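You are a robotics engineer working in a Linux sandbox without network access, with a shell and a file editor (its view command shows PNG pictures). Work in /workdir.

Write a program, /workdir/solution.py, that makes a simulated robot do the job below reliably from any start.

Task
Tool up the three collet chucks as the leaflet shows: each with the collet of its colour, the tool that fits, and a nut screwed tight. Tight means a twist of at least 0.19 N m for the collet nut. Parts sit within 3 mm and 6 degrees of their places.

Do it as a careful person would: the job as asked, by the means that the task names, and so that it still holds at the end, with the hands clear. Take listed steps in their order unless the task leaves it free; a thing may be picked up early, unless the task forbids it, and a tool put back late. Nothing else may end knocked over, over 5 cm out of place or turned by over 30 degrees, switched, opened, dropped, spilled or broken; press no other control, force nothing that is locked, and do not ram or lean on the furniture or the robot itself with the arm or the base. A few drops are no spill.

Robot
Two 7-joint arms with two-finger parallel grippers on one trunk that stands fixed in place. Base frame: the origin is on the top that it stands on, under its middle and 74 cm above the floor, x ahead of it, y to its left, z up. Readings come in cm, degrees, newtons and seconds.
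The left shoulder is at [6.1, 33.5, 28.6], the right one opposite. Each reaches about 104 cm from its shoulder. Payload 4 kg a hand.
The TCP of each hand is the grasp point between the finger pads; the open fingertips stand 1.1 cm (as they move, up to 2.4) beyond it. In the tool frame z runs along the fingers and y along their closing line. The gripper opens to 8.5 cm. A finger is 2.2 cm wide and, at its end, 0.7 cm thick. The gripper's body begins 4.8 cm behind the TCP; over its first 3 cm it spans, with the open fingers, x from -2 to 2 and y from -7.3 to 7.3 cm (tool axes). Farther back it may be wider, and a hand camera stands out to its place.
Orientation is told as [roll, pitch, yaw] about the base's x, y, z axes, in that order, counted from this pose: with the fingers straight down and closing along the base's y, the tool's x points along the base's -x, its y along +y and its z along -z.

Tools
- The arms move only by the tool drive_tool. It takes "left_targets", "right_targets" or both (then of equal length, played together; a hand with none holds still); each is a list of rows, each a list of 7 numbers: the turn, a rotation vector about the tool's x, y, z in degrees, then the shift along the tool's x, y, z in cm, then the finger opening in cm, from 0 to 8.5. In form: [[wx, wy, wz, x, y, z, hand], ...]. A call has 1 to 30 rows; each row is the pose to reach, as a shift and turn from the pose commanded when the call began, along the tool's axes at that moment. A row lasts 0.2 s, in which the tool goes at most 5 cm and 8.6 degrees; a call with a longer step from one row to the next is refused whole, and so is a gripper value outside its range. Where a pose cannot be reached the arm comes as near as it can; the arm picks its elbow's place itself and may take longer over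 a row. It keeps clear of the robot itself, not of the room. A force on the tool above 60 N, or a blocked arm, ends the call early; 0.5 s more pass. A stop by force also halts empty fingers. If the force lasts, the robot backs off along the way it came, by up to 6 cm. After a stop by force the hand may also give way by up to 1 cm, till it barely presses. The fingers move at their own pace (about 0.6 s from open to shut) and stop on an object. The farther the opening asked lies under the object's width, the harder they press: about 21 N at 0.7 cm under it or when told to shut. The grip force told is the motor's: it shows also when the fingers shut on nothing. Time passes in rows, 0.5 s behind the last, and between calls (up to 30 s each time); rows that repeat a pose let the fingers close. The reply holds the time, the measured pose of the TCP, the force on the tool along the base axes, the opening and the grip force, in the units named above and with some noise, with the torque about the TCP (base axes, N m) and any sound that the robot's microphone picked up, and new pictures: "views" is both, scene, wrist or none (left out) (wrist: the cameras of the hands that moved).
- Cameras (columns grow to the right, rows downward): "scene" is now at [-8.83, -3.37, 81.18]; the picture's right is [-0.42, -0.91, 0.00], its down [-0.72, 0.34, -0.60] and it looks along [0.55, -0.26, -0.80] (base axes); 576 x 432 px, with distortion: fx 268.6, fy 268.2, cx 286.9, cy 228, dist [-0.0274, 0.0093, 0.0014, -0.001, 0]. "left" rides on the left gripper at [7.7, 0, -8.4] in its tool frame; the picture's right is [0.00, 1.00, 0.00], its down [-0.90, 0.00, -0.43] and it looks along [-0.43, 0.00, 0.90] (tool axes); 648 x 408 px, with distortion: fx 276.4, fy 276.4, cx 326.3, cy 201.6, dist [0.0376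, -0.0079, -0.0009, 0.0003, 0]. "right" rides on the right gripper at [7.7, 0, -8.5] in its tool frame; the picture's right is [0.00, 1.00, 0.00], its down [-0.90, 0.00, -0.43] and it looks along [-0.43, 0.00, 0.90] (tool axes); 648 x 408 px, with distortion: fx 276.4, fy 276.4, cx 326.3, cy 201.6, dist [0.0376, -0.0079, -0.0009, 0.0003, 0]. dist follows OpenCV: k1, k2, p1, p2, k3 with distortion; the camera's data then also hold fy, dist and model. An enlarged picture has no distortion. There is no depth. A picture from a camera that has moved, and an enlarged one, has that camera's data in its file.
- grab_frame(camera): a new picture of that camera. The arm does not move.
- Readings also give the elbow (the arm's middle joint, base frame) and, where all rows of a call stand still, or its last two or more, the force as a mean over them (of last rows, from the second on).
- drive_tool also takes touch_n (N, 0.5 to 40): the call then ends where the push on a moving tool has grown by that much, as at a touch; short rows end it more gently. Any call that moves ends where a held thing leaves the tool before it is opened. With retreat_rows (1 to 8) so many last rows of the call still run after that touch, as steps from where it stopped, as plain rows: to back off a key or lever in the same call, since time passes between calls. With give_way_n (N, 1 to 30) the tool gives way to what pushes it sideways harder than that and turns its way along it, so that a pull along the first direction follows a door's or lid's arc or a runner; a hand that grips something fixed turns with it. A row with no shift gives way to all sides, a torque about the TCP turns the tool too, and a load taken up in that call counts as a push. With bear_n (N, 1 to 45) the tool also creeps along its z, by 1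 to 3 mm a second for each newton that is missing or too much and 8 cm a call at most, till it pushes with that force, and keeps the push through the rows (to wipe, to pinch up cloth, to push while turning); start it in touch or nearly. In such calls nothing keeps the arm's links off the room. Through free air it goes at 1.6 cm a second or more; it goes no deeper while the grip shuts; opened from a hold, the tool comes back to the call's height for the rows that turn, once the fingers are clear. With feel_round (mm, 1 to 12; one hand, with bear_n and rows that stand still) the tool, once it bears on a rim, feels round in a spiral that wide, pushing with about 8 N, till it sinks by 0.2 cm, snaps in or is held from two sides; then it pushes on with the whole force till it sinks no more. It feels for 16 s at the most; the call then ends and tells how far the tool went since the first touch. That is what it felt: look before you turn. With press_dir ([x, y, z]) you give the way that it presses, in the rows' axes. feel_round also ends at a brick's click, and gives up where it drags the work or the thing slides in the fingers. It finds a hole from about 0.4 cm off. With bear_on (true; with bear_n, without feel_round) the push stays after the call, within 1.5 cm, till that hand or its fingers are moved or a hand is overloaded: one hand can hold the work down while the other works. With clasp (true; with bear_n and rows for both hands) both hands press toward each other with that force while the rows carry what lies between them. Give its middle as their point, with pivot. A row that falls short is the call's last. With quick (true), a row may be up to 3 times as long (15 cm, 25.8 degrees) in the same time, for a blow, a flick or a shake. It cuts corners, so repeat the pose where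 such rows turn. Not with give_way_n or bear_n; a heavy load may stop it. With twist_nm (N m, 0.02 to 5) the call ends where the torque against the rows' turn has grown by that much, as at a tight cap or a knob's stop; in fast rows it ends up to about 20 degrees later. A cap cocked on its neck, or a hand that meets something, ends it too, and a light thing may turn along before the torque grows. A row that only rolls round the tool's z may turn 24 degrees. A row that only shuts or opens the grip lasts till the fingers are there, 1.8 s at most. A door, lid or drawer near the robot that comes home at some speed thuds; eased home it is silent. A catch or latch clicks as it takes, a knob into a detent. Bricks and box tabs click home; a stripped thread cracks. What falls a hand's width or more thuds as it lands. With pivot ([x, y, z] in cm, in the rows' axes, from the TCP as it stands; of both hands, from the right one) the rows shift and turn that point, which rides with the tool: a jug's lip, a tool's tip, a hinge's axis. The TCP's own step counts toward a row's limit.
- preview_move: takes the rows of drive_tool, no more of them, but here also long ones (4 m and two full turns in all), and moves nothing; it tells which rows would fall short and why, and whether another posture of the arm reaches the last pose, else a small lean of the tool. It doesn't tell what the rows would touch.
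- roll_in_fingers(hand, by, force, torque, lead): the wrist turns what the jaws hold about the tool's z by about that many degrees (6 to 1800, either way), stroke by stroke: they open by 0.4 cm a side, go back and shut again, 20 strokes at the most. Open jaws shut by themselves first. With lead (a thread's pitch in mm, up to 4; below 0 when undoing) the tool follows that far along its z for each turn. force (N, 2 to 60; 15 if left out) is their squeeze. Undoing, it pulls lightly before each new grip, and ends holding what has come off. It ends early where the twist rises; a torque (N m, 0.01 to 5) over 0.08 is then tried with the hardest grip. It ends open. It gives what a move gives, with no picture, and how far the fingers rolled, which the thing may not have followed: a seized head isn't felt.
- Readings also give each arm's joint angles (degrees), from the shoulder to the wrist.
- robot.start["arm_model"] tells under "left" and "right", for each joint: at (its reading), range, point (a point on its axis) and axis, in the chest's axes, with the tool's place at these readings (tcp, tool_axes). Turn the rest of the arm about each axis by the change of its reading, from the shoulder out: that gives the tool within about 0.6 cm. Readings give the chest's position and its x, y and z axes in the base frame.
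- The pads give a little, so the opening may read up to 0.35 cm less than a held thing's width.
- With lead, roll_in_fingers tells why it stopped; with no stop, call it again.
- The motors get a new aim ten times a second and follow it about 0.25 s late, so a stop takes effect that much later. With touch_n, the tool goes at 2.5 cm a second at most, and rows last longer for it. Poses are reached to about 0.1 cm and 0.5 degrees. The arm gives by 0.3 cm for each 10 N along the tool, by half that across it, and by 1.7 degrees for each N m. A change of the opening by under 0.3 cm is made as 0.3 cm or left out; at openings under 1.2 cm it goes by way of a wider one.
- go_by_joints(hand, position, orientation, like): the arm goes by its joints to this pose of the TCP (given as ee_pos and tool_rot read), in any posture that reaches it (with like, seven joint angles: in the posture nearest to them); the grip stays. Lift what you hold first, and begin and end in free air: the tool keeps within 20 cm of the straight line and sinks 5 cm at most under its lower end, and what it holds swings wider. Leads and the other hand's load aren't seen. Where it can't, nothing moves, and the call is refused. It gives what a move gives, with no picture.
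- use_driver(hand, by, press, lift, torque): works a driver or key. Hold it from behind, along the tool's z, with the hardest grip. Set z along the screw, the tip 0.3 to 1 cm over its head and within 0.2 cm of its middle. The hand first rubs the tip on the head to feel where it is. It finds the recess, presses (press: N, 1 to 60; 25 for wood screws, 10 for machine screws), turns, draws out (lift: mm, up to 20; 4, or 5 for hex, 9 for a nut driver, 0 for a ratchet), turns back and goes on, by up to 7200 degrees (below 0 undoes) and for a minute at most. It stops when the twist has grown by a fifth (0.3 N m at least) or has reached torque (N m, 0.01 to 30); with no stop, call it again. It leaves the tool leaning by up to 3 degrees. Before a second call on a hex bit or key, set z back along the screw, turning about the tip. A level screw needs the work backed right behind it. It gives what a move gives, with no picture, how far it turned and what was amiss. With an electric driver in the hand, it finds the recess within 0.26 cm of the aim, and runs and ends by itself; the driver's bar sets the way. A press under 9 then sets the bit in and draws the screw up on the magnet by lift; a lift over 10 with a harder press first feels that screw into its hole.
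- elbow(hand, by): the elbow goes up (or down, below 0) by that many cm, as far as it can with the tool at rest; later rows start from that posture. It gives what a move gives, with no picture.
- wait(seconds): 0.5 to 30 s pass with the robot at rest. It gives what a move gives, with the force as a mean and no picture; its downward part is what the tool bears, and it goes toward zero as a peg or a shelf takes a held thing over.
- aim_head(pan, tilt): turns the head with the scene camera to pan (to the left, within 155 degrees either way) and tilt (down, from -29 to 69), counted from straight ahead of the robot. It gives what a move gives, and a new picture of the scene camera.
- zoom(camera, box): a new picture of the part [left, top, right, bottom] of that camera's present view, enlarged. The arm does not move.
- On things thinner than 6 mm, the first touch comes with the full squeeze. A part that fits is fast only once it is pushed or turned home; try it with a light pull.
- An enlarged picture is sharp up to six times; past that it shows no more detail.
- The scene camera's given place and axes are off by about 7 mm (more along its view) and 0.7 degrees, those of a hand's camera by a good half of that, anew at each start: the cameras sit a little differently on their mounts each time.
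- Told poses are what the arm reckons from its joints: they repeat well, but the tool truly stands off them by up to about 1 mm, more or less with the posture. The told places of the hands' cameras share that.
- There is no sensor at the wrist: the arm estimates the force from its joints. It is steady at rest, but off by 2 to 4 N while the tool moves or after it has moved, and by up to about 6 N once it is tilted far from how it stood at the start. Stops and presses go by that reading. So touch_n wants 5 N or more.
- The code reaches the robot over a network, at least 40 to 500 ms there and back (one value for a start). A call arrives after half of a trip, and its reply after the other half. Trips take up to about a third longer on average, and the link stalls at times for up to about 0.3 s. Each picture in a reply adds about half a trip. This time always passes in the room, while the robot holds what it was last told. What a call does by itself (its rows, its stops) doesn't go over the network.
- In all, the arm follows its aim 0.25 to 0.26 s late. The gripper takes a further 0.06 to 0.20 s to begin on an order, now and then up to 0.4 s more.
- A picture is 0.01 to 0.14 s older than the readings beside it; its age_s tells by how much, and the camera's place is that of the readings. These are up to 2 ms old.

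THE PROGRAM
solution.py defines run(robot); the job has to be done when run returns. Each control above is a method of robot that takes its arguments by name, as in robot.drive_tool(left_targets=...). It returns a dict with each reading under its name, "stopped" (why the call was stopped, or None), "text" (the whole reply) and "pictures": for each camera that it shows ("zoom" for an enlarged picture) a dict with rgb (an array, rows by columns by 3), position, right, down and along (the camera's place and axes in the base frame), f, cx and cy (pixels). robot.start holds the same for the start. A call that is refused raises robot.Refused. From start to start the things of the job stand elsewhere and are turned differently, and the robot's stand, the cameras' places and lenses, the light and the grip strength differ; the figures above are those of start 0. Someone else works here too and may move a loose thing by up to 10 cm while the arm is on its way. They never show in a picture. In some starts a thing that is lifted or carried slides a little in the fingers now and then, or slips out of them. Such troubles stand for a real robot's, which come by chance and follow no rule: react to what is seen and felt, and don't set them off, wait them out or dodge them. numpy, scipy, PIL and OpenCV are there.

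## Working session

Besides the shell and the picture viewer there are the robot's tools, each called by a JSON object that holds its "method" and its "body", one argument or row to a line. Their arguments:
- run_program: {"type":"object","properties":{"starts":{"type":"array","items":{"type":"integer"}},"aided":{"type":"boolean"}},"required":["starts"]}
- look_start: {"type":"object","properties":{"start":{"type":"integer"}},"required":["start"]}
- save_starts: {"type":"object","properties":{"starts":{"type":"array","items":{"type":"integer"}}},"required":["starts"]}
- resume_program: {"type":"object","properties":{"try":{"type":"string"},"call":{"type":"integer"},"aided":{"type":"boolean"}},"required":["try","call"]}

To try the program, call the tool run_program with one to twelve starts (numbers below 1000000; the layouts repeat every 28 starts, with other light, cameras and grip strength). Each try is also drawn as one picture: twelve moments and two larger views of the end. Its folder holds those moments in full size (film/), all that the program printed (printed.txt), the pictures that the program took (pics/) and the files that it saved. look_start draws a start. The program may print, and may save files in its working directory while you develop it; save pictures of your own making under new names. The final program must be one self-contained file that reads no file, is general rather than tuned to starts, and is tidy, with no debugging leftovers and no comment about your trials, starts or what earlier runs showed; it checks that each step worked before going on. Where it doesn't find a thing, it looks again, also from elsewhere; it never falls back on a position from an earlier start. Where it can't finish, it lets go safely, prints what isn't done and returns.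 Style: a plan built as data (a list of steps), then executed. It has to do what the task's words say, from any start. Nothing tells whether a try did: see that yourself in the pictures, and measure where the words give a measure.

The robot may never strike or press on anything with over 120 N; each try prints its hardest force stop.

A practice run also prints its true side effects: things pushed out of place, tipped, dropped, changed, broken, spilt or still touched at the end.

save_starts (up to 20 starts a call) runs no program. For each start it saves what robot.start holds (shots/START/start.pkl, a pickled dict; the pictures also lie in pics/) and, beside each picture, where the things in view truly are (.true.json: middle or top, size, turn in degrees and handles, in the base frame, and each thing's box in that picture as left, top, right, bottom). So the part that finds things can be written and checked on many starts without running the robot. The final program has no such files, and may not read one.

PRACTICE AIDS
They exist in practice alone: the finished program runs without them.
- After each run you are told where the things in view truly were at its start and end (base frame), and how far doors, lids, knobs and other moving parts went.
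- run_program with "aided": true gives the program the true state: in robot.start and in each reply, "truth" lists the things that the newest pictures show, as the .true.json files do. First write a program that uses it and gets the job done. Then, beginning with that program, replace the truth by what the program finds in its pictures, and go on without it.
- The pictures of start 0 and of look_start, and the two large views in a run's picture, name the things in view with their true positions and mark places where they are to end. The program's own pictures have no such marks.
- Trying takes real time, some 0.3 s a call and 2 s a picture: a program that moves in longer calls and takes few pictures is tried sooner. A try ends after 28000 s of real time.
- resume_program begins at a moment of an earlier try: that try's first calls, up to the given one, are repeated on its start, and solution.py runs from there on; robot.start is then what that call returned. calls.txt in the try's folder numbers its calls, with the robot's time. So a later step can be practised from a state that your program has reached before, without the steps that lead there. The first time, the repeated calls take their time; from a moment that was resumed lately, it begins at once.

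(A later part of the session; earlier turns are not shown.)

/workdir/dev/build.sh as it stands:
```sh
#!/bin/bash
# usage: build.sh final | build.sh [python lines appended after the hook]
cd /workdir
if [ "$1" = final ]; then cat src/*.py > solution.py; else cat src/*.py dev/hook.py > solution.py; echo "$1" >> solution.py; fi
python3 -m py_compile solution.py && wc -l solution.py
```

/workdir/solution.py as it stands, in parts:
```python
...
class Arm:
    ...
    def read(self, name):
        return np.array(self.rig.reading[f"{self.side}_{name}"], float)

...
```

{"method": "run_program", "body": {
  "starts": [21,3,8,12,17,25],
  "aided": true
}}

```text
start 21: the program ran to its end; ended at 428 s after 185 calls; force stops 0; side effects: none; picture: runs/040_start21/film.png
truly, at the start (base frame, cm): yellow collet middle [38.0, 3.3, 1.7], turned 49.0 degrees; grinding point middle [30.0, -7.0, 3.9], turned 0.0 degrees; green collet middle [52.7, 1.7, 1.7], turned 82.0 degrees; deburring brush middle [35.5, -7.0, 3.9], turned 0.0 degrees; red collet middle [19.5, -24.9, 1.7], turned 115.0 degrees; edge finder middle [24.5, -7.0, 3.9], turned 0.0 degrees; collet nut middle [79.2, -0.3, 1.0], turned -60.0 degrees; collet nut middle [69.4, -20.3, 1.0], turned 119.0 degrees; collet nut middle [78.2, -22.4, 1.0], turned -31.0 degrees; leaflet middle [66.6, 22.8, 13.3], turned 18.0 degrees
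truly, at the end (base frame, cm): yellow collet middle [48.5, -10.0, 8.9], turned 36.0 degrees; grinding point middle [48.5, -10.0, 10.1], turned 14.0 degrees; green collet middle [58.0, -10.0, 8.9], turned 25.0 degrees; deburring brush middle [58.1, -10.0, 10.1], turned 15.0 degrees; red collet middle [67.5, -10.0, 8.9], turned -105.0 degrees; edge finder middle [67.5, -10.0, 10.1], turned -139.0 degrees; collet nut middle [79.2, -0.3, 1.0], turned -60.0 degrees; collet nut middle [69.4, -20.3, 1.0], turned 119.0 degrees; collet nut middle [78.2, -22.4, 1.0], turned -31.0 degrees; leaflet middle [66.6, 22.8, 13.3], turned 18.0 degrees
WALL edge finder [-2.5 -8.1  0.7] 87
All three chucks are tooled up.

start 3: the program ran to its end; ended at 297 s after 163 calls; force stops 0; side effects: none; picture: runs/040_start3/film.png
truly, at the start (base frame, cm): yellow collet middle [45.8, -3.1, 1.7], turned 133.0 degrees; grinding point middle [30.0, -7.0, 3.9], turned 0.0 degrees; green collet middle [21.2, -21.0, 1.7], turned -11.0 degrees; deburring brush middle [35.5, -7.0, 3.9], turned 0.0 degrees; red collet middle [36.1, 0.2, 1.7], turned -84.0 degrees; edge finder middle [24.5, -7.0, 3.9], turned 0.0 degrees; collet nut middle [76.2, -28.2, 1.0], turned 68.0 degrees; collet nut middle [91.1, -10.3, 1.0], turned -67.0 degrees; collet nut middle [56.9, -0.7, 1.0], turned 28.0 degrees; leaflet middle [63.9, 23.4, 13.3], turned 11.0 degrees
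truly, at the end (base frame, cm): yellow collet middle [48.5, -10.0, 8.9], turned 115.0 degrees; grinding point middle [48.5, -10.0, 10.1], turned -15.0 degrees; green collet middle [58.0, -10.0, 8.9], turned -68.0 degrees; deburring brush middle [58.0, -10.0, 10.1], turned -15.0 degrees; red collet middle [67.5, -10.1, 8.9], turned -96.0 degrees; edge finder middle [67.5, -10.1, 10.1], turned -30.0 degrees; collet nut middle [76.2, -28.2, 1.0], turned 68.0 degrees; collet nut middle [91.1, -10.3, 1.0], turned -67.0 degrees; collet nut middle [56.9, -0.7, 1.0], turned 28.0 degrees; leaflet middle [63.9, 23.4, 13.3], turned 11.0 degrees
stage failed no arm reaches there
All three chucks are tooled up.

start 8: the program ran to its end; ended at 460 s after 250 calls; force stops 0; side effects: none; picture: runs/040_start8/film.png
truly, at the start (base frame, cm): yellow collet middle [58.7, 3.5, 1.7], turned -27.0 degrees; grinding point middle [30.0, -7.0, 3.9], turned 0.0 degrees; green collet middle [53.9, -21.8, 1.7], turned -137.0 degrees; deburring brush middle [35.5, -7.0, 3.9], turned 0.0 degrees; red collet middle [44.2, -22.1, 1.7], turned 172.0 degrees; edge finder middle [24.5, -7.0, 3.9], turned 0.0 degrees; collet nut middle [65.4, -27.7, 1.0], turned 139.0 degrees; collet nut middle [81.6, -5.8, 1.0], turned 142.0 degrees; collet nut middle [76.1, -33.8, 1.0], turned 40.0 degrees; leaflet middle [70.8, 22.4, 13.3], turned -2.0 degrees
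truly, at the end (base frame, cm): yellow collet middle [48.5, -10.0, 8.9], turned -52.0 degrees; grinding point middle [48.5, -10.0, 10.1], turned 15.0 degrees; green collet middle [58.0, -10.0, 8.9], turned -116.0 degrees; deburring brush middle [58.0, -10.0, 10.1], turned 0.0 degrees; red collet middle [67.5, -10.0, 8.9], turned -40.0 degrees; edge finder middle [67.6, -10.0, 10.1], turned -38.0 degrees; collet nut middle [65.4, -27.7, 1.0], turned 139.0 degrees; collet nut middle [81.6, -5.8, 1.0], turned 142.0 degrees; collet nut middle [76.1, -33.8, 1.0], turned 40.0 degrees; leaflet middle [70.8, 22.4, 13.3], turned -2.0 degrees
put the red collet into the red chuck: the red collet slipped out of the fingers
WALL edge finder [-6.1  8.6  0.7] 87
put the edge finder into the red chuck: the edge finder is out of reach
All three chucks are tooled up.

start 12: the program ran to its end; ended at 310 s after 162 calls; force stops 0; side effects: none; picture: runs/040_start12/film.png
truly, at the start (base frame, cm): yellow collet middle [24.4, 6.1, 1.7], turned 6.0 degrees; grinding point middle [30.0, -7.0, 3.9], turned 0.0 degrees; green collet middle [43.7, -28.8, 1.7], turned -22.0 degrees; deburring brush middle [35.5, -7.0, 3.9], turned 0.0 degrees; red collet middle [31.0, 2.7, 1.7], turned 146.0 degrees; edge finder middle [24.5, -7.0, 3.9], turned 0.0 degrees; collet nut middle [62.3, -19.6, 1.0], turned 58.0 degrees; collet nut middle [99.4, -5.5, 1.0], turned 0.0 degrees; collet nut middle [51.1, -19.4, 1.0], turned 174.0 degrees; leaflet middle [59.2, 19.4, 13.3], turned -2.0 degrees
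truly, at the end (base frame, cm): yellow collet middle [48.5, -10.0, 8.9], turned 7.0 degrees; grinding point middle [48.5, -10.0, 10.1], turned -176.0 degrees; green collet middle [58.0, -10.0, 8.9], turned 8.0 degrees; deburring brush middle [35.5, -7.0, 3.9], turned 0.0 degrees; red collet middle [67.5, -10.0, 8.9], turned 127.0 degrees; edge finder middle [24.5, -7.0, 3.9], turned 0.0 degrees; collet nut middle [62.3, -19.6, 1.0], turned 58.0 degrees; collet nut middle [99.4, -5.5, 1.0], turned 0.0 degrees; collet nut middle [51.1, -19.4, 1.0], turned 174.0 degrees
put the red collet into the red chuck: the red collet slipped out of the fingers
WALL grinding point [ 30.4 -17.    0.8] 91
All three chucks are tooled up.

start 17: the program ran to its end; ended at 385 s after 190 calls; force stops 0; side effects: none; picture: runs/040_start17/film.png
truly, at the start (base frame, cm): yellow collet middle [19.2, -20.0, 1.7], turned 9.0 degrees; grinding point middle [30.0, -7.0, 3.9], turned 0.0 degrees; green collet middle [26.6, 5.1, 1.7], turned -135.0 degrees; deburring brush middle [35.5, -7.0, 3.9], turned 0.0 degrees; red collet middle [46.8, -0.3, 1.7], turned 100.0 degrees; edge finder middle [24.5, -7.0, 3.9], turned 0.0 degrees; collet nut middle [62.5, 5.4, 1.0], turned 12.0 degrees; collet nut middle [91.1, -7.6, 1.0], turned 18.0 degrees; collet nut middle [74.8, -19.7, 1.0], turned -38.0 degrees; leaflet middle [61.5, 24.4, 13.3], turned 12.0 degrees
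truly, at the end (base frame, cm): yellow collet middle [48.5, -10.0, 8.9], turned 48.0 degrees; grinding point middle [48.5, -10.1, 10.1], turned -15.0 degrees; green collet middle [58.0, -10.0, 8.9], turned 175.0 degrees; deburring brush middle [58.0, -10.0, 10.1], turned -15.0 degrees; red collet middle [67.4, -10.0, 8.9], turned 51.0 degrees; edge finder middle [67.4, -10.0, 10.1], turned 27.0 degrees; collet nut middle [62.5, 5.4, 1.0], turned 12.0 degrees; collet nut middle [91.1, -7.6, 1.0], turned 18.0 degrees; collet nut middle [74.8, -19.7, 1.0], turned -38.0 degrees; leaflet middle [61.5, 24.4, 13.3], turned 12.0 degrees
WALL edge finder [-8.6  5.2  0.7] 87
All three chucks are tooled up.

start 25: the program ran to its end; ended at 285 s after 151 calls; force stops 0; side effects: none; picture: runs/040_start25/film.png
truly, at the start (base frame, cm): yellow collet middle [56.2, 25.2, 1.7], turned -12.0 degrees; grinding point middle [70.0, 7.0, 3.9], turned 180.0 degrees; green collet middle [61.9, 22.7, 1.7], turned 98.0 degrees; deburring brush middle [64.5, 7.0, 3.9], turned -180.0 degrees; red collet middle [80.9, 22.2, 1.7], turned 88.0 degrees; edge finder middle [75.5, 7.0, 3.9], turned 180.0 degrees; collet nut middle [10.6, 9.9, 1.0], turned 8.0 degrees; collet nut middle [13.2, 16.8, 1.0], turned 76.0 degrees; collet nut middle [0.3, 21.7, 1.0], turned 79.0 degrees; leaflet middle [48.3, -19.5, 13.3], turned -161.0 degrees
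truly, at the end (base frame, cm): yellow collet middle [51.5, 10.0, 8.9], turned 15.0 degrees; grinding point middle [51.5, 10.0, 10.1], turned 163.0 degrees; green collet middle [42.0, 10.0, 8.9], turned 63.0 degrees; deburring brush middle [42.0, 10.0, 10.1], turned 143.0 degrees; red collet middle [32.5, 10.0, 8.9], turned -48.0 degrees; edge finder middle [75.5, 7.0, 3.9], turned 180.0 degrees; collet nut middle [10.6, 9.9, 1.0], turned 8.0 degrees; collet nut middle [13.2, 16.8, 1.0], turned 76.0 degrees; collet nut middle [0.3, 21.7, 1.0], turned 79.0 degrees; leaflet middle [48.3, -19.5, 13.3], turned -161.0 degrees
WALL deburring brush [ 3.9 -9.1  0.7] 86
All three chucks are tooled up.
```

```bash
cd /workdir && for s in 8 17; do sed -n '/PRINT WALL/,$p' runs/040_start$s/log.txt | grep "PLAN\|LOOK\|GRIP\|PRINT\|SCAN\|SURVEY" | sed -e "s/SCAN \([a-z]*\) \[.*', '/SCAN \1 '/" | cut -c1-175 | head -24; echo; done
```

```text
[171 321s] PRINT WALL edge finder [-6.1  8.6  0.7] 87
[190 321s] SCAN scene 'edge finder [122.33  41.85   0.58] sl85.2 ERR [70.43 43.35 -0.12] tilt 87'] missing [] cpu 30.9
[190 321s] SURVEY [('nut', [65.5, -27.8, 1.0], 0), ('nut', [76.2, -33.8, 1.0], 0), ('nut', [81.5, -5.7, 1.0], 0), ('edge finder', [122.3, 41.9, 0.6], 85)] missing []
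[190 321s] PRINT put the edge finder into the red chuck: the edge finder is out of reach
[209 321s] SCAN scene 'nut [81.54 -5.75  1.  ] sl0.0 ERR [-0.06  0.05  0.  ] tilt 0'] missing ['edge finder'] cpu 29.2
[209 321s] SURVEY [('nut', [65.5, -27.8, 1.0], 0), ('nut', [76.2, -33.8, 1.0], 0), ('nut', [81.5, -5.7, 1.0], 0)] missing ['edge finder']
[216 398s] SCAN right 'edge finder [51.96 -1.47  0.47] sl83.3 ERR [ 0.06  0.03 -0.23] tilt 87'] missing [] cpu 4.1
[216 398s] PLAN edge finder [51.96 -1.47  0.47] sl83.3 ERR [ 0.06  0.03 -0.23] tilt 87 right  cost 3.5 tilt 7 cpu 0.8
[219 411s] LOOK True edge finder [51.85 -1.62  0.61] sl86.9 ERR [-0.05 -0.12 -0.09] tilt 87 sure 0.86
[223 419s] GRIP True edge finder [51.85 -1.62  0.61] sl86.9 ERR [-0.05 -0.12 -0.09] tilt 87 sure 0.86 [-4.92 -0.    3.4 ]
[250 460s] PRINT All three chucks are tooled up.

[133 259s] PRINT WALL edge finder [-8.6  5.2  0.7] 87
[146 259s] SCAN scene 'edge finder [49.48 -4.76  0.65] sl87.7 ERR [-0.02  0.04 -0.05] tilt 87'] missing [] cpu 22.2
[146 259s] SURVEY [('nut', [91.0, -7.6, 1.0], 0), ('nut', [62.6, 5.5, 1.0], 0), ('nut', [74.8, -19.7, 1.0], 0), ('edge finder', [49.5, -4.8, 0.6], 88)] missing []
[146 259s] PLAN edge finder [49.48 -4.76  0.65] sl87.7 ERR [-0.02  0.04 -0.05] tilt 87 left ROUGH 8.0 cost 8.3 tilt 22 cpu 1.5
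[149 291s] LOOK True edge finder [49.53 -4.92  0.64] sl86.2 ERR [ 0.03 -0.12 -0.06] tilt 87 sure 0.50
[149 291s] PLAN edge finder [49.53 -4.92  0.64] sl86.2 ERR [ 0.03 -0.12 -0.06] tilt 87 left ROUGH 8.0 cost 8.2 tilt 22 cpu 1.9
[151 295s] LOOK True edge finder [49.54 -4.91  0.64] sl85.4 ERR [ 0.04 -0.11 -0.06] tilt 87 sure 0.53
[154 304s] PLAN edge finder [49.54 -4.91  0.64] sl85.4 ERR [ 0.04 -0.11 -0.06] tilt 87 right ROUGH 8.0 cost 8.7 tilt 22 cpu 1.7
[159 316s] LOOK True edge finder [49.49 -4.97  0.69] sl86.2 ERR [-0.01 -0.17 -0.01] tilt 87 sure 0.50
[163 325s] GRIP True edge finder [49.49 -4.97  0.69] sl86.2 ERR [-0.01 -0.17 -0.01] tilt 88 sure 0.40 [-0.71  3.44  2.12]
[169 342s] PLAN edge finder [ 55.92 -31.9    0.93] sl83.4 ERR [-0.98 -0.8   0.23] tilt 87 right  cost 2.1 tilt 14 cpu 1.2
[172 348s] LOOK True edge finder [ 56.85 -30.91   0.95] sl85.7 ERR [-0.05  0.19  0.25] tilt 87 sure 0.93
[172 348s] PLAN edge finder [ 56.85 -30.91   0.95] sl85.7 ERR [-0.05  0.19  0.25] tilt 87 right  cost 2.3 tilt 14 cpu 1.2
[174 350s] LOOK True edge finder [ 56.9  -30.87   0.95] sl86.1 ERR [0.   0.23 0.25] tilt 87 sure 0.85
[178 359s] GRIP True edge finder [ 56.9  -30.87   0.95] sl86.1 ERR [-0.1   0.23  0.25] tilt 87 sure 0.77 [-4.86 -0.    3.59]
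[190 384s] PRINT All three chucks are tooled up.
```

```bash
cd /workdir && dev/build.sh final && awk 'length>120' solution.py | wc -l; python3 -m pyflakes solution.py 2>&1 | head -5; python3 -c "import ast;ast.parse(open('solution.py').read())"; diff /tmp/solution_031.py solution.py | grep '^>' | cut -c3-; cp solution.py /tmp/solution_041.py; rm -rf /tmp/src_041; cp -r src /tmp/src_041
```

```text
1921 solution.py
0
python3.13: No module named pyflakes
def on_pads(hand, width, points):
    """Which of the points lie between the pads of a hand that is open by that width."""
    x, _, z = hand.to_local(points).T
    return (np.abs(x) < 1.1) & (z < fingertip(width)) & (z > fingertip(width) - 2.5)


def in_fingers(views, part, hand, width, solids):
    radii, heights = kind.fine_profile.T

    def too_thick(pose):
        return np.any(2 * radii[on_pads(hand, width, pose.to_world(np.outer(heights, UP)))] > width + 0.3)

    for swing, drop in product(np.arange(-widest, widest + 1, 5) * DEG, np.arange(-0.8, 1.9, 0.2)):
        if not too_thick(slid):
            score, slid = slide(views, kind.outlines, slid, shifts, solids)
            slides.append((score - 3 * abs(swing), slid))
    slight = [(score, slid) for score, slid in slides if slid.axis @ pose.axis > np.cos(7 * DEG)]
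    for start in [pose] + best_scored(slides, 1) + best_scored(slight, 1):
        bonus = 0 if start is not pose else -0.2 if too_thick(pose) else 0.06
    kind = part.kind
        on_pad = on_pads(tools[0], kind.grip_width, part.grip + along)
    by_width, square = {}, np.arange(4) * np.pi / 2
    for yaw in np.append(heading(part.pose.axis) + YAWS, heading(world.block.rot[:, 0]) + square):
        level, askew = Pose(part.middle, hand_rotation(yaw, 0)), yaw - heading(part.pose.axis)
        for aside in np.linspace(x.min() - 0.1, x.max() + 0.1, 11) if part.lies else (-0.7, 0, 0.7):
                [*middle, yaw, tilt, cost + 3 * abs(tilt)] for tilt in TILTS[:9])
                # A lying part may be half lost in a shadow: then it is enough that two looks agree.
                agreed = part.lies and sure > 0.3 and norm(seen.middle - part.middle) < 0.5
                sure, seen = surest([Guess(max(sure + 0.04, 0.5 * agreed), seen), other])
    def measure_held(self, arm, chuck, doubtful):
        """Measure how the part sits in the fingers, against the chuck; in doubt or at a tilt the head looks too."""
        views, slid = [], arm.width < arm.held.kind.grip_width - 0.3
        for camera in [arm.side] + ["scene"] * int(doubtful or slid or slant(-arm.pose.axis) > 25 * DEG):
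        sure, part = in_fingers(views, arm.load, arm.pose, arm.width, Solids(self.world.hulls()))
    def align(self, arm, chuck, foot, doubtful):
            self.measure_held(arm, chuck, doubtful)
            elif not arm.glide(wanted.then(arm.held.pose.undone()), TOUCH_N, step=0.4):
                # Its foot has met the chuck, so it hangs that much lower than it seemed to.
                lower = np.clip(arm.load.pose.place[2] - chuck.top, 0, 1.5)
                arm.held.pose = arm.pose.undone().then(arm.load.pose.shifted(-lower * UP))
                doubtful = True
                arm.rise(1)
        for failures, aside in enumerate((0, 0, 0.15, -0.15, 0.3, -0.3)):
            foot = chuck.at(chuck.top + 0.6) + aside * np.cross(arm.pose.rot[:, 1], UP)
            self.align(arm, chuck, foot, doubtful=failures > 0)
            if norm((part.mark - seated.mark)[:2]) < 0.3 and part.mark[2] < seated.mark[2] + 0.3:
```

{"method": "run_program", "body": {
  "starts": [136,137,138,139,140,141,142,143,144,145,146,147]
}}

```text
start 136: the program ran to its end; ended at 837 s after 219 calls; force stops 0; side effects: none; picture: runs/041_start136/film.png
truly, at the start (base frame, cm): yellow collet middle [39.1, 4.3, 1.7], turned -108.0 degrees; grinding point middle [30.0, -7.0, 3.9], turned 0.0 degrees; green collet middle [27.9, 0.4, 1.7], turned 126.0 degrees; deburring brush middle [35.5, -7.0, 3.9], turned 0.0 degrees; red collet middle [43.8, -25.9, 1.7], turned -11.0 degrees; edge finder middle [24.5, -7.0, 3.9], turned 0.0 degrees; collet nut middle [66.9, -28.0, 1.0], turned 31.0 degrees; collet nut middle [89.6, -1.5, 1.0], turned 68.0 degrees; collet nut middle [52.6, -22.1, 1.0], turned 117.0 degrees; leaflet middle [61.3, 26.6, 13.3],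 turned -6.0 degrees
truly, at the end (base frame, cm): yellow collet middle [48.5, -10.1, 8.9], turned -111.0 degrees; grinding point middle [48.5, -10.0, 10.1], turned -15.0 degrees; green collet middle [58.0, -10.0, 8.9], turned 43.0 degrees; deburring brush middle [58.0, -10.0, 10.1], turned -15.0 degrees; red collet middle [67.5, -10.0, 8.9], turned -51.0 degrees; edge finder middle [67.5, -10.1, 10.1], turned -45.0 degrees; collet nut middle [48.5, -10.0, 9.6], turned 60.0 degrees; collet nut middle [67.5, -10.0, 9.6], turned 128.0 degrees; collet nut middle [58.0, -10.0, 9.6], turned -152.0 degrees
All three chucks are tooled up.

start 137: the program ran to its end; ended at 889 s after 257 calls; force stops 0; side effects: none; picture: runs/041_start137/film.png
truly, at the start (base frame, cm): yellow collet middle [56.2, 25.2, 1.7], turned -12.0 degrees; grinding point middle [70.0, 7.0, 3.9], turned 180.0 degrees; green collet middle [61.9, 22.7, 1.7], turned 98.0 degrees; deburring brush middle [64.5, 7.0, 3.9], turned -180.0 degrees; red collet middle [80.9, 22.2, 1.7], turned 88.0 degrees; edge finder middle [75.5, 7.0, 3.9], turned 180.0 degrees; collet nut middle [10.6, 9.9, 1.0], turned 8.0 degrees; collet nut middle [13.2, 16.8, 1.0], turned 76.0 degrees; collet nut middle [0.3, 21.7, 1.0], turned 79.0 degrees; leaflet middle [48.3, -19.5, 13.3], turned -161.0 degrees
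truly, at the end (base frame, cm): yellow collet middle [51.5, 10.0, 8.9], turned 10.0 degrees; grinding point middle [51.5, 10.0, 10.1], turned 166.0 degrees; green collet middle [42.0, 10.0, 8.9], turned 62.0 degrees; deburring brush middle [42.0, 10.0, 10.1], turned 179.0 degrees; red collet middle [32.5, 10.0, 8.9], turned -60.0 degrees; edge finder middle [32.4, 10.0, 10.1], turned 138.0 degrees; collet nut middle [51.5, 10.0, 9.6], turned -30.0 degrees; collet nut middle [42.0, 10.0, 9.6], turned 47.0 degrees; collet nut middle [32.5, 10.0, 9.6], turned 119.0 degrees
put the edge finder into the red chuck: the edge finder slipped out of the fingers
All three chucks are tooled up.

start 138: the program ran to its end; ended at 865 s after 264 calls; force stops 0; side effects: none; picture: runs/041_start138/film.png
truly, at the start (base frame, cm): yellow collet middle [52.3, -1.0, 1.7], turned -83.0 degrees; grinding point middle [30.0, -7.0, 3.9], turned 0.0 degrees; green collet middle [32.7, 8.0, 1.7], turned 174.0 degrees; deburring brush middle [35.5, -7.0, 3.9], turned 0.0 degrees; red collet middle [50.1, -24.2, 1.7], turned -17.0 degrees; edge finder middle [24.5, -7.0, 3.9], turned 0.0 degrees; collet nut middle [63.7, 0.2, 1.0], turned 21.0 degrees; collet nut middle [84.6, -14.0, 1.0], turned -127.0 degrees; collet nut middle [66.0, -20.9, 1.0], turned 98.0 degrees; leaflet middle [66.8, 20.3, 13.3], turned -5.0 degrees
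truly, at the end (base frame, cm): yellow collet middle [48.5, -10.0, 8.9], turned -81.0 degrees; grinding point middle [48.5, -10.0, 10.1], turned -16.0 degrees; green collet middle [58.0, -10.0, 8.9], turned 128.0 degrees; deburring brush middle [58.0, -10.0, 10.1], turned -15.0 degrees; red collet middle [67.5, -10.0, 8.9], turned 52.0 degrees; edge finder middle [67.4, -9.9, 10.1], turned -45.0 degrees; collet nut middle [58.0, -10.0, 9.6], turned -39.0 degrees; collet nut middle [67.5, -10.0, 9.6], turned -61.0 degrees; collet nut middle [48.5, -10.0, 9.6], turned 150.0 degrees
put the green collet into the green chuck: the green collet slipped out of the fingers
All three chucks are tooled up.

start 139: the program ran to its end; ended at 844 s after 218 calls; force stops 0; side effects: none; picture: runs/041_start139/film.png
truly, at the start (base frame, cm): yellow collet middle [41.4, -1.5, 1.7], turned 70.0 degrees; grinding point middle [30.0, -7.0, 3.9], turned 0.0 degrees; green collet middle [29.7, -25.2, 1.7], turned -172.0 degrees; deburring brush middle [35.5, -7.0, 3.9], turned 0.0 degrees; red collet middle [53.8, -19.5, 1.7], turned 109.0 degrees; edge finder middle [24.5, -7.0, 3.9], turned 0.0 degrees; collet nut middle [65.1, -25.2, 1.0], turned -159.0 degrees; collet nut middle [68.8, 1.1, 1.0], turned 57.0 degrees; collet nut middle [74.4, -27.2, 1.0], turned 156.0 degrees; leaflet middle [54.9, 19.1, 13.3], turned 9.0 degrees
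truly, at the end (base frame, cm): yellow collet middle [48.5, -10.0, 8.9], turned 66.0 degrees; grinding point middle [48.5, -10.0, 10.1], turned -15.0 degrees; green collet middle [58.0, -10.0, 8.9], turned 163.0 degrees; deburring brush middle [58.0, -9.9, 10.1], turned -15.0 degrees; red collet middle [67.5, -10.0, 8.9], turned -172.0 degrees; edge finder middle [67.5, -10.0, 10.1], turned -45.0 degrees; collet nut middle [58.0, -10.0, 9.6], turned -68.0 degrees; collet nut middle [67.5, -10.0, 9.6], turned 88.0 degrees; collet nut middle [48.5, -10.0, 9.6], turned -179.0 degrees
All three chucks are tooled up.

start 140: the program ran to its end; ended at 849 s after 228 calls; force stops 0; side effects: none; picture: runs/041_start140/film.png
truly, at the start (base frame, cm): yellow collet middle [27.8, 3.0, 1.7], turned 118.0 degrees; grinding point middle [30.0, -7.0, 3.9], turned 0.0 degrees; green collet middle [22.3, -22.9, 1.7], turned -16.0 degrees; deburring brush middle [35.5, -7.0, 3.9], turned 0.0 degrees; red collet middle [53.2, -19.8, 1.7], turned -89.0 degrees; edge finder middle [24.5, -7.0, 3.9], turned 0.0 degrees; collet nut middle [57.1, -27.4, 1.0], turned -13.0 degrees; collet nut middle [85.4, -17.6, 1.0], turned 15.0 degrees; collet nut middle [83.0, -9.5, 1.0], turned -51.0 degrees; leaflet middle [61.1, 20.6, 13.3], turned -13.0 degrees
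truly, at the end (base frame, cm): yellow collet middle [48.5, -10.0, 8.9], turned 116.0 degrees; grinding point middle [48.5, -10.0, 10.1], turned -15.0 degrees; green collet middle [58.0, -10.0, 8.9], turned -52.0 degrees; deburring brush middle [58.0, -10.0, 10.1], turned -15.0 degrees; red collet middle [67.5, -10.1, 8.9], turned -73.0 degrees; edge finder middle [67.5, -10.1, 10.1], turned -31.0 degrees; collet nut middle [48.5, -10.0, 9.6], turned -13.0 degrees; collet nut middle [58.0, -10.0, 9.6], turned 15.0 degrees; collet nut middle [67.5, -10.0, 9.6], turned -81.0 degrees
All three chucks are tooled up.

start 141: the program ran to its end; ended at 891 s after 237 calls; force stops 0; side effects: none; picture: runs/041_start141/film.png
truly, at the start (base frame, cm): yellow collet middle [60.1, -17.9, 1.7], turned -174.0 degrees; grinding point middle [30.0, -7.0, 3.9], turned 0.0 degrees; green collet middle [29.9, -13.0, 2.1], turned -22.0 degrees; deburring brush middle [35.5, -7.0, 3.9], turned 0.0 degrees; red collet middle [31.3, -24.5, 1.7], turned 83.0 degrees; edge finder middle [24.5, -7.0, 3.9], turned 0.0 degrees; collet nut middle [60.0, -25.3, 1.0], turned 29.0 degrees; collet nut middle [80.6, -11.2, 1.0], turned -82.0 degrees; collet nut middle [71.2, -26.9, 1.0], turned -28.0 degrees; leaflet middle [57.5, 11.1, 13.3], turned 10.0 degrees
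truly, at the end (base frame, cm): yellow collet middle [48.5, -10.0, 8.9], turned -156.0 degrees; grinding point middle [48.5, -10.0, 10.1], turned -15.0 degrees; green collet middle [58.0, -10.0, 8.9], turned 45.0 degrees; deburring brush middle [58.0, -10.0, 10.1], turned -15.0 degrees; red collet middle [67.5, -10.0, 8.9], turned 86.0 degrees; edge finder middle [67.5, -10.0, 10.1], turned -15.0 degrees; collet nut middle [58.0, -10.0, 9.6], turned 120.0 degrees; collet nut middle [67.5, -10.0, 9.6], turned -97.0 degrees; collet nut middle [48.5, -10.0, 9.6], turned 2.0 degrees
All three chucks are tooled up.

start 142: the program ran to its end; ended at 959 s after 236 calls; force stops 0; side effects: none; picture: runs/041_start142/film.png
truly, at the start (base frame, cm): yellow collet middle [47.7, -23.9, 1.7], turned 99.0 degrees; grinding point middle [20.0, -7.0, 3.9], turned 0.0 degrees; green collet middle [39.6, -28.1, 1.7], turned 131.0 degrees; deburring brush middle [25.5, -7.0, 3.9], turned 0.0 degrees; red collet middle [31.4, -1.8, 1.7], turned 179.0 degrees; edge finder middle [14.5, -7.0, 3.9], turned 0.0 degrees; collet nut middle [71.3, 1.7, 1.0], turned 43.0 degrees; collet nut middle [58.1, -2.6, 1.0], turned -162.0 degrees; collet nut middle [91.5, -11.1, 1.0], turned 79.0 degrees; leaflet middle [42.2, 13.1, 13.3], turned 3.0 degrees
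truly, at the end (base frame, cm): yellow collet middle [38.5, -10.0, 8.9], turned 156.0 degrees; grinding point middle [38.5, -10.0, 10.1], turned -15.0 degrees; green collet middle [48.1, -10.0, 8.9], turned 157.0 degrees; deburring brush middle [48.1, -10.0, 10.1], turned -30.0 degrees; red collet middle [57.5, -10.0, 8.9], turned 142.0 degrees; edge finder middle [57.4, -10.0, 10.1], turned -45.0 degrees; collet nut middle [38.5, -10.0, 9.6], turned 59.0 degrees; collet nut middle [57.5, -10.0, 9.6], turned -117.0 degrees; collet nut middle [48.0, -10.0, 9.6], turned -146.0 degrees
All three chucks are tooled up.

start 143: the program ran to its end; ended at 917 s after 257 calls; force stops 0; side effects: none; picture: runs/041_start143/film.png
truly, at the start (base frame, cm): yellow collet middle [45.8, -3.0, 1.7], turned 133.0 degrees; grinding point middle [30.0, -7.0, 3.9], turned 0.0 degrees; green collet middle [21.2, -21.0, 1.7], turned -11.0 degrees; deburring brush middle [35.5, -7.0, 3.9], turned 0.0 degrees; red collet middle [36.1, 0.2, 1.7], turned -84.0 degrees; edge finder middle [24.5, -7.0, 3.9], turned 0.0 degrees; collet nut middle [76.2, -28.2, 1.0], turned 68.0 degrees; collet nut middle [91.1, -10.2, 1.0], turned -67.0 degrees; collet nut middle [56.9, -0.7, 1.0], turned 28.0 degrees; leaflet middle [63.9, 23.4, 13.3], turned 11.0 degrees
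truly, at the end (base frame, cm): yellow collet middle [48.5, -10.0, 8.9], turned 116.0 degrees; grinding point middle [48.5, -10.0, 10.1], turned -15.0 degrees; green collet middle [58.0, -10.0, 8.9], turned -67.0 degrees; deburring brush middle [58.0, -10.0, 10.1], turned -14.0 degrees; red collet middle [67.5, -10.0, 8.9], turned -96.0 degrees; edge finder middle [67.5, -10.0, 10.1], turned 69.0 degrees; collet nut middle [48.5, -10.0, 9.6], turned 95.0 degrees; collet nut middle [67.5, -10.0, 9.6], turned -68.0 degrees; collet nut middle [58.0, -10.0, 9.6], turned -31.0 degrees
put the edge finder into the red chuck: the edge finder slipped out of the fingers
All three chucks are tooled up.

start 144: the program ran to its end; ended at 923 s after 255 calls; force stops 0; side effects: none; picture: runs/041_start144/film.png
truly, at the start (base frame, cm): yellow collet middle [39.7, 3.1, 1.7], turned 147.0 degrees; grinding point middle [30.0, -7.0, 3.9], turned 0.0 degrees; green collet middle [56.5, -0.3, 1.7], turned 22.0 degrees; deburring brush middle [35.5, -7.0, 3.9], turned 0.0 degrees; red collet middle [22.6, 3.5, 1.7], turned -71.0 degrees; edge finder middle [24.5, -7.0, 3.9], turned 0.0 degrees; collet nut middle [85.5, -8.9, 1.0], turned -24.0 degrees; collet nut middle [83.5, 2.9, 1.0], turned -38.0 degrees; collet nut middle [63.5, 1.6, 1.0], turned -177.0 degrees; leaflet middle [44.4, 21.7, 13.3], turned 10.0 degrees
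truly, at the end (base frame, cm): yellow collet middle [48.5, -10.0, 8.9], turned 143.0 degrees; grinding point middle [48.5, -9.9, 10.1], turned -130.0 degrees; green collet middle [58.0, -10.0, 8.9], turned 97.0 degrees; deburring brush middle [58.0, -10.0, 10.1], turned 53.0 degrees; red collet middle [67.5, -10.0, 8.9], turned -128.0 degrees; edge finder middle [67.5, -10.0, 10.1], turned -29.0 degrees; collet nut middle [58.0, -10.0, 9.6], turned -26.0 degrees; collet nut middle [67.5, -10.0, 9.6], turned -36.0 degrees; collet nut middle [48.5, -10.0, 9.6], turned 120.0 degrees
put the grinding point into the yellow chuck: the grinding point slipped out of the fingers
All three chucks are tooled up.

start 145: the program ran to its end; ended at 856 s after 226 calls; force stops 0; side effects: none; picture: runs/041_start145/film.png
truly, at the start (base frame, cm): yellow collet middle [32.8, 7.8, 1.7], turned 32.0 degrees; grinding point middle [30.0, -7.0, 3.9], turned 0.0 degrees; green collet middle [51.7, -19.5, 1.7], turned -16.0 degrees; deburring brush middle [35.5, -7.0, 3.9], turned 0.0 degrees; red collet middle [52.1, -2.2, 1.7], turned 160.0 degrees; edge finder middle [24.5, -7.0, 3.9], turned 0.0 degrees; collet nut middle [59.1, -22.1, 1.0], turned -157.0 degrees; collet nut middle [80.6, -2.5, 1.0], turned 69.0 degrees; collet nut middle [90.2, 5.6, 1.0], turned -165.0 degrees; leaflet middle [55.5, 26.0, 13.3], turned -12.0 degrees
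truly, at the end (base frame, cm): yellow collet middle [48.5, -10.0, 8.9], turned -4.0 degrees; grinding point middle [48.6, -10.0, 10.1], turned -15.0 degrees; green collet middle [58.0, -10.0, 8.9], turned 51.0 degrees; deburring brush middle [58.0, -10.0, 10.1], turned -15.0 degrees; red collet middle [67.5, -10.0, 8.9], turned 140.0 degrees; edge finder middle [67.5, -10.0, 10.1], turned -29.0 degrees; collet nut middle [48.5, -10.0, 9.6], turned -126.0 degrees; collet nut middle [58.0, -10.0, 9.6], turned 84.0 degrees; collet nut middle [67.5, -10.0, 9.6], turned -164.0 degrees
All three chucks are tooled up.

start 146: the program ran to its end; ended at 853 s after 244 calls; force stops 0; side effects: none; picture: runs/041_start146/film.png
truly, at the start (base frame, cm): yellow collet middle [47.0, -24.5, 1.7], turned 52.0 degrees; grinding point middle [30.0, -7.0, 3.9], turned 0.0 degrees; green collet middle [49.1, 1.4, 1.7], turned -56.0 degrees; deburring brush middle [35.5, -7.0, 3.9], turned 0.0 degrees; red collet middle [45.2, -32.3, 1.7], turned 6.0 degrees; edge finder middle [24.5, -7.0, 3.9], turned 0.0 degrees; collet nut middle [58.1, 1.9, 1.0], turned -23.0 degrees; collet nut middle [68.4, -25.9, 1.0], turned -50.0 degrees; collet nut middle [85.6, -10.0, 1.0], turned 116.0 degrees; leaflet middle [50.5, 22.7, 13.3], turned 14.0 degrees
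truly, at the end (base frame, cm): yellow collet middle [48.5, -10.1, 8.9], turned 107.0 degrees; grinding point middle [48.5, -10.1, 10.1], turned -15.0 degrees; green collet middle [58.0, -10.0, 8.9], turned -94.0 degrees; deburring brush middle [58.0, -10.1, 10.1], turned -14.0 degrees; red collet middle [67.5, -10.0, 8.9], turned 31.0 degrees; edge finder middle [67.4, -10.1, 10.1], turned -45.0 degrees; collet nut middle [58.0, -10.0, 9.6], turned -54.0 degrees; collet nut middle [48.5, -10.0, 9.6], turned -20.0 degrees; collet nut middle [67.5, -10.0, 9.6], turned 120.0 degrees
All three chucks are tooled up.

start 147: the program ran to its end; ended at 845 s after 237 calls; force stops 0; side effects: none; picture: runs/041_start147/film.png
truly, at the start (base frame, cm): yellow collet middle [58.6, -3.5, 1.7], turned -107.0 degrees; grinding point middle [20.0, -7.0, 3.9], turned 0.0 degrees; green collet middle [33.4, -0.1, 1.7], turned 89.0 degrees; deburring brush middle [25.5, -7.0, 3.9], turned 0.0 degrees; red collet middle [6.4, -12.0, 1.7], turned 135.0 degrees; edge finder middle [14.5, -7.0, 3.9], turned 0.0 degrees; collet nut middle [71.2, -12.1, 1.0], turned -99.0 degrees; collet nut middle [70.0, 0.2, 1.0], turned -89.0 degrees; collet nut middle [81.4, -24.7, 1.0], turned -72.0 degrees; leaflet middle [44.9, 17.4, 13.3], turned 8.0 degrees
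truly, at the end (base frame, cm): yellow collet middle [38.5, -10.0, 8.9], turned -98.0 degrees; grinding point middle [38.5, -10.0, 10.1], turned 15.0 degrees; green collet middle [48.0, -10.0, 8.9], turned 164.0 degrees; deburring brush middle [48.0, -10.1, 10.1], turned 3.0 degrees; red collet middle [57.5, -10.0, 8.9], turned 170.0 degrees; edge finder middle [57.5, -10.0, 10.1], turned 30.0 degrees; collet nut middle [38.5, -10.0, 9.6], turned -66.0 degrees; collet nut middle [48.0, -10.0, 9.6], turned -89.0 degrees; collet nut middle [57.5, -10.0, 9.6], turned 48.0 degrees
All three chucks are tooled up.
```

{"method": "run_program", "body": {
  "starts": [148,149,150,151,152,153,154,155]
}}

```text
start 148: the program ran to its end; ended at 882 s after 249 calls; force stops 0; side effects: none; picture: runs/042_start148/film.png
truly, at the start (base frame, cm): yellow collet middle [58.7, 3.5, 1.7], turned -27.0 degrees; grinding point middle [30.0, -7.0, 3.9], turned 0.0 degrees; green collet middle [53.9, -21.8, 1.7], turned -137.0 degrees; deburring brush middle [35.5, -7.0, 3.9], turned 0.0 degrees; red collet middle [44.2, -22.1, 1.7], turned 172.0 degrees; edge finder middle [24.5, -7.0, 3.9], turned 0.0 degrees; collet nut middle [65.4, -27.7, 1.0], turned 139.0 degrees; collet nut middle [81.6, -5.8, 1.0], turned 142.0 degrees; collet nut middle [76.1, -33.8, 1.0], turned 40.0 degrees; leaflet middle [70.8, 22.4, 13.3], turned -2.0 degrees
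truly, at the end (base frame, cm): yellow collet middle [48.5, -10.0, 8.9], turned -55.0 degrees; grinding point middle [48.5, -10.0, 10.1], turned -15.0 degrees; green collet middle [58.0, -10.0, 8.9], turned -83.0 degrees; deburring brush middle [58.0, -9.9, 10.1], turned -15.0 degrees; red collet middle [67.5, -10.0, 8.9], turned -128.0 degrees; edge finder middle [67.5, -9.9, 10.1], turned -83.0 degrees; collet nut middle [58.0, -10.0, 9.6], turned -131.0 degrees; collet nut middle [67.5, -10.0, 9.6], turned 146.0 degrees; collet nut middle [48.5, -10.0, 9.6], turned 100.0 degrees
All three chucks are tooled up.

start 149: the program ran to its end; ended at 1017 s after 289 calls; force stops 0; side effects: none; picture: runs/042_start149/film.png
truly, at the start (base frame, cm): yellow collet middle [44.2, -3.5, 1.7], turned -137.0 degrees; grinding point middle [30.0, -7.0, 3.9], turned 0.0 degrees; green collet middle [25.5, -22.6, 1.7], turned 3.0 degrees; deburring brush middle [35.5, -7.0, 3.9], turned 0.0 degrees; red collet middle [65.1, -2.9, 1.7], turned 110.0 degrees; edge finder middle [24.5, -7.0, 3.9], turned 0.0 degrees; collet nut middle [69.6, -24.4, 1.0], turned 148.0 degrees; collet nut middle [97.0, -5.1, 1.0], turned -33.0 degrees; collet nut middle [88.2, -10.5, 1.0], turned 70.0 degrees; leaflet middle [62.0, 14.3, 13.3], turned 12.0 degrees
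truly, at the end (base frame, cm): yellow collet middle [48.5, -10.0, 8.9], turned -136.0 degrees; grinding point middle [48.6, -10.0, 10.1], turned -15.0 degrees; green collet middle [58.1, -10.0, 8.9], turned 96.0 degrees; deburring brush middle [58.1, -10.0, 10.1], turned -14.0 degrees; red collet middle [67.4, -10.0, 8.9], turned 40.0 degrees; edge finder middle [67.4, -10.0, 10.1], turned -80.0 degrees; collet nut middle [48.5, -10.0, 9.6], turned 180.0 degrees; collet nut middle [67.5, -10.0, 9.6], turned 39.0 degrees; collet nut middle [58.0, -10.0, 9.6], turned 85.0 degrees
put the edge finder into the red chuck: the edge finder slipped out of the fingers
All three chucks are tooled up.

start 150: the program ran to its end; ended at 1027 s after 245 calls; force stops 0; side effects: none; picture: runs/042_start150/film.png
truly, at the start (base frame, cm): yellow collet middle [50.4, 1.2, 1.7], turned -52.0 degrees; grinding point middle [30.0, -7.0, 3.9], turned 0.0 degrees; green collet middle [13.5, 1.1, 1.7], turned -109.0 degrees; deburring brush middle [35.5, -7.0, 3.9], turned 0.0 degrees; red collet middle [37.6, -19.8, 1.7], turned 108.0 degrees; edge finder middle [24.5, -7.0, 3.9], turned 0.0 degrees; collet nut middle [73.2, -27.7, 1.0], turned 17.0 degrees; collet nut middle [80.7, -34.7, 1.0], turned 156.0 degrees; collet nut middle [91.2, -11.5, 1.0], turned -158.0 degrees; leaflet middle [69.1, 16.6, 13.3], turned 3.0 degrees
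truly, at the end (base frame, cm): yellow collet middle [48.5, -10.0, 8.9], turned -86.0 degrees; grinding point middle [48.5, -10.0, 10.1], turned -15.0 degrees; green collet middle [58.0, -10.0, 8.9], turned -80.0 degrees; deburring brush middle [58.0, -10.0, 10.1], turned -14.0 degrees; red collet middle [67.5, -10.0, 8.9], turned 96.0 degrees; edge finder middle [67.4, -9.9, 10.1], turned -74.0 degrees; collet nut middle [48.5, -10.0, 9.6], turned 43.0 degrees; collet nut middle [58.0, -10.0, 9.6], turned 171.0 degrees; collet nut middle [67.5, -10.0, 9.6], turned -66.0 degrees
All three chucks are tooled up.

start 151: the program ran to its end; ended at 912 s after 258 calls; force stops 0; side effects: none; picture: runs/042_start151/film.png
truly, at the start (base frame, cm): yellow collet middle [32.6, 7.3, 1.7], turned -151.0 degrees; grinding point middle [23.0, 20.0, 3.9], turned -90.0 degrees; green collet middle [4.7, 14.0, 1.7], turned -27.0 degrees; deburring brush middle [23.0, 14.5, 3.9], turned -90.0 degrees; red collet middle [20.6, 33.9, 1.7], turned -63.0 degrees; edge finder middle [23.0, 25.5, 3.9], turned -90.0 degrees; collet nut middle [10.0, -13.7, 1.0], turned 158.0 degrees; collet nut middle [31.9, -14.9, 1.0], turned -5.0 degrees; leaflet middle [52.3, -3.1, 13.3], turned -102.0 degrees
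truly, at the end (base frame, cm): yellow collet middle [20.0, 1.5, 8.9], turned -139.0 degrees; grinding point middle [20.0, 1.4, 10.1], turned -105.0 degrees; green collet middle [20.0, -8.0, 8.9], turned 41.0 degrees; deburring brush middle [20.0, -8.0, 10.1], turned -91.0 degrees; red collet middle [20.0, -17.5, 8.9], turned 39.0 degrees; edge finder middle [20.0, -17.5, 10.1], turned -90.0 degrees; collet nut middle [20.0, -8.0, 9.6], turned -142.0 degrees; collet nut middle [20.0, -17.5, 9.6], turned -92.0 degrees; collet nut middle [20.0, 1.5, 9.6], turned 30.0 degrees
All three chucks are tooled up.

start 152: the program ran to its end; ended at 886 s after 253 calls; force stops 0; side effects: none; picture: runs/042_start152/film.png
truly, at the start (base frame, cm): yellow collet middle [24.4, 6.1, 1.7], turned 6.0 degrees; grinding point middle [30.0, -7.0, 3.9], turned 0.0 degrees; green collet middle [43.7, -28.8, 1.7], turned -22.0 degrees; deburring brush middle [35.5, -7.0, 3.9], turned 0.0 degrees; red collet middle [31.0, 2.7, 1.7], turned 146.0 degrees; edge finder middle [24.5, -7.0, 3.9], turned 0.0 degrees; collet nut middle [62.3, -19.6, 1.0], turned 58.0 degrees; collet nut middle [99.4, -5.5, 1.0], turned 0.0 degrees; collet nut middle [51.1, -19.4, 1.0], turned 174.0 degrees; leaflet middle [59.2, 19.4, 13.3], turned -2.0 degrees
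truly, at the end (base frame, cm): yellow collet middle [48.5, -10.0, 8.9], turned -21.0 degrees; grinding point middle [48.4, -10.0, 10.1], turned -15.0 degrees; green collet middle [57.9, -10.0, 8.9], turned 45.0 degrees; deburring brush middle [58.0, -10.0, 10.1], turned -9.0 degrees; red collet middle [67.5, -10.0, 8.9], turned 123.0 degrees; edge finder middle [67.5, -10.0, 10.1], turned -89.0 degrees; collet nut middle [48.5, -10.0, 9.6], turned 123.0 degrees; collet nut middle [58.0, -10.0, 9.6], turned 74.0 degrees; collet nut middle [67.5, -10.0, 9.6], turned -123.0 degrees
set a nut on the green chuck: the nut slipped out of the fingers
All three chucks are tooled up.

start 153: the program ran to its end; ended at 900 s after 229 calls; force stops 0; side effects: none; picture: runs/042_start153/film.png
truly, at the start (base frame, cm): yellow collet middle [35.0, 54.2, 1.7], turned 178.0 degrees; grinding point middle [51.6, 40.3, 3.9], turned -135.0 degrees; green collet middle [65.6, 49.3, 1.7], turned 95.0 degrees; deburring brush middle [47.7, 36.4, 3.9], turned -135.0 degrees; red collet middle [52.0, 55.8, 1.7], turned 82.0 degrees; edge finder middle [55.5, 44.2, 3.9], turned -135.0 degrees; collet nut middle [30.9, 14.5, 1.0], turned 139.0 degrees; collet nut middle [21.4, -1.4, 1.0], turned 95.0 degrees; collet nut middle [4.6, -15.3, 1.0], turned 165.0 degrees; leaflet middle [51.6, 9.3, 13.3], turned -149.0 degrees
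truly, at the end (base frame, cm): grinding point middle [36.5, 29.3, 10.1], turned -150.0 degrees; green collet middle [29.7, 22.6, 8.9], turned 69.0 degrees; deburring brush middle [29.8, 22.7, 10.1], turned -164.0 degrees; red collet middle [23.0, 15.9, 8.9], turned 24.0 degrees; edge finder middle [23.0, 15.9, 10.1], turned 165.0 degrees; collet nut middle [23.0, 15.9, 9.6], turned 79.0 degrees; collet nut middle [36.4, 29.3, 9.6], turned 89.0 degrees; collet nut middle [29.7, 22.6, 9.6], turned 163.0 degrees
All three chucks are tooled up.

start 154: the program ran to its end; ended at 963 s after 244 calls; force stops 0; side effects: none; picture: runs/042_start154/film.png
truly, at the start (base frame, cm): yellow collet middle [25.2, -25.8, 1.7], turned -164.0 degrees; grinding point middle [30.0, -7.0, 3.9], turned 0.0 degrees; green collet middle [34.0, -23.7, 1.7], turned 101.0 degrees; deburring brush middle [35.5, -7.0, 3.9], turned 0.0 degrees; red collet middle [52.5, -1.7, 1.7], turned 142.0 degrees; edge finder middle [24.5, -7.0, 3.9], turned 0.0 degrees; collet nut middle [88.0, -11.2, 1.0], turned 105.0 degrees; collet nut middle [81.8, 0.3, 1.0], turned 42.0 degrees; collet nut middle [68.4, -23.5, 1.0], turned -45.0 degrees; leaflet middle [61.0, 23.2, 13.3], turned -20.0 degrees
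truly, at the end (base frame, cm): yellow collet middle [48.5, -10.0, 8.9], turned -127.0 degrees; grinding point middle [48.5, -10.0, 10.1], turned -15.0 degrees; green collet middle [58.0, -10.0, 8.9], turned 37.0 degrees; deburring brush middle [58.0, -10.0, 10.1], turned -14.0 degrees; red collet middle [67.5, -10.0, 8.9], turned 71.0 degrees; edge finder middle [67.5, -10.0, 10.1], turned -29.0 degrees; collet nut middle [67.5, -10.0, 9.6], turned 165.0 degrees; collet nut middle [58.0, -10.0, 9.6], turned 43.0 degrees; collet nut middle [48.5, -10.0, 9.6], turned -15.0 degrees
All three chucks are tooled up.

start 155: the program ran to its end; ended at 1086 s after 313 calls; force stops 0; side effects: none; picture: runs/042_start155/film.png
truly, at the start (base frame, cm): yellow collet middle [30.8, 13.1, 1.7], turned 30.0 degrees; grinding point middle [23.0, 35.0, 3.9], turned -90.0 degrees; green collet middle [31.6, 44.5, 1.7], turned 8.0 degrees; deburring brush middle [23.0, 29.5, 3.9], turned -90.0 degrees; red collet middle [31.9, 36.3, 1.7], turned -153.0 degrees; edge finder middle [23.0, 40.5, 3.9], turned -90.0 degrees; collet nut middle [10.8, -8.3, 1.0], turned 109.0 degrees; collet nut middle [22.7, -14.7, 1.0], turned -156.0 degrees; collet nut middle [16.2, -41.4, 1.0], turned 8.0 degrees; leaflet middle [54.4, 10.9, 13.3], turned -102.0 degrees
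truly, at the end (base frame, cm): yellow collet middle [20.0, 16.5, 8.9], turned 29.0 degrees; grinding point middle [20.0, 16.5, 10.1], turned -87.0 degrees; green collet middle [20.0, 7.0, 8.9], turned -80.0 degrees; deburring brush middle [20.0, 7.1, 10.1], turned -90.0 degrees; red collet middle [20.0, -2.5, 8.9], turned 127.0 degrees; edge finder middle [20.0, -2.5, 10.1], turned -60.0 degrees; collet nut middle [20.0, 7.0, 9.6], turned 119.0 degrees; collet nut middle [20.0, 16.5, 9.6], turned -106.0 degrees; collet nut middle [20.0, -2.5, 9.6], turned 1.0 degrees
All three chucks are tooled up.
```

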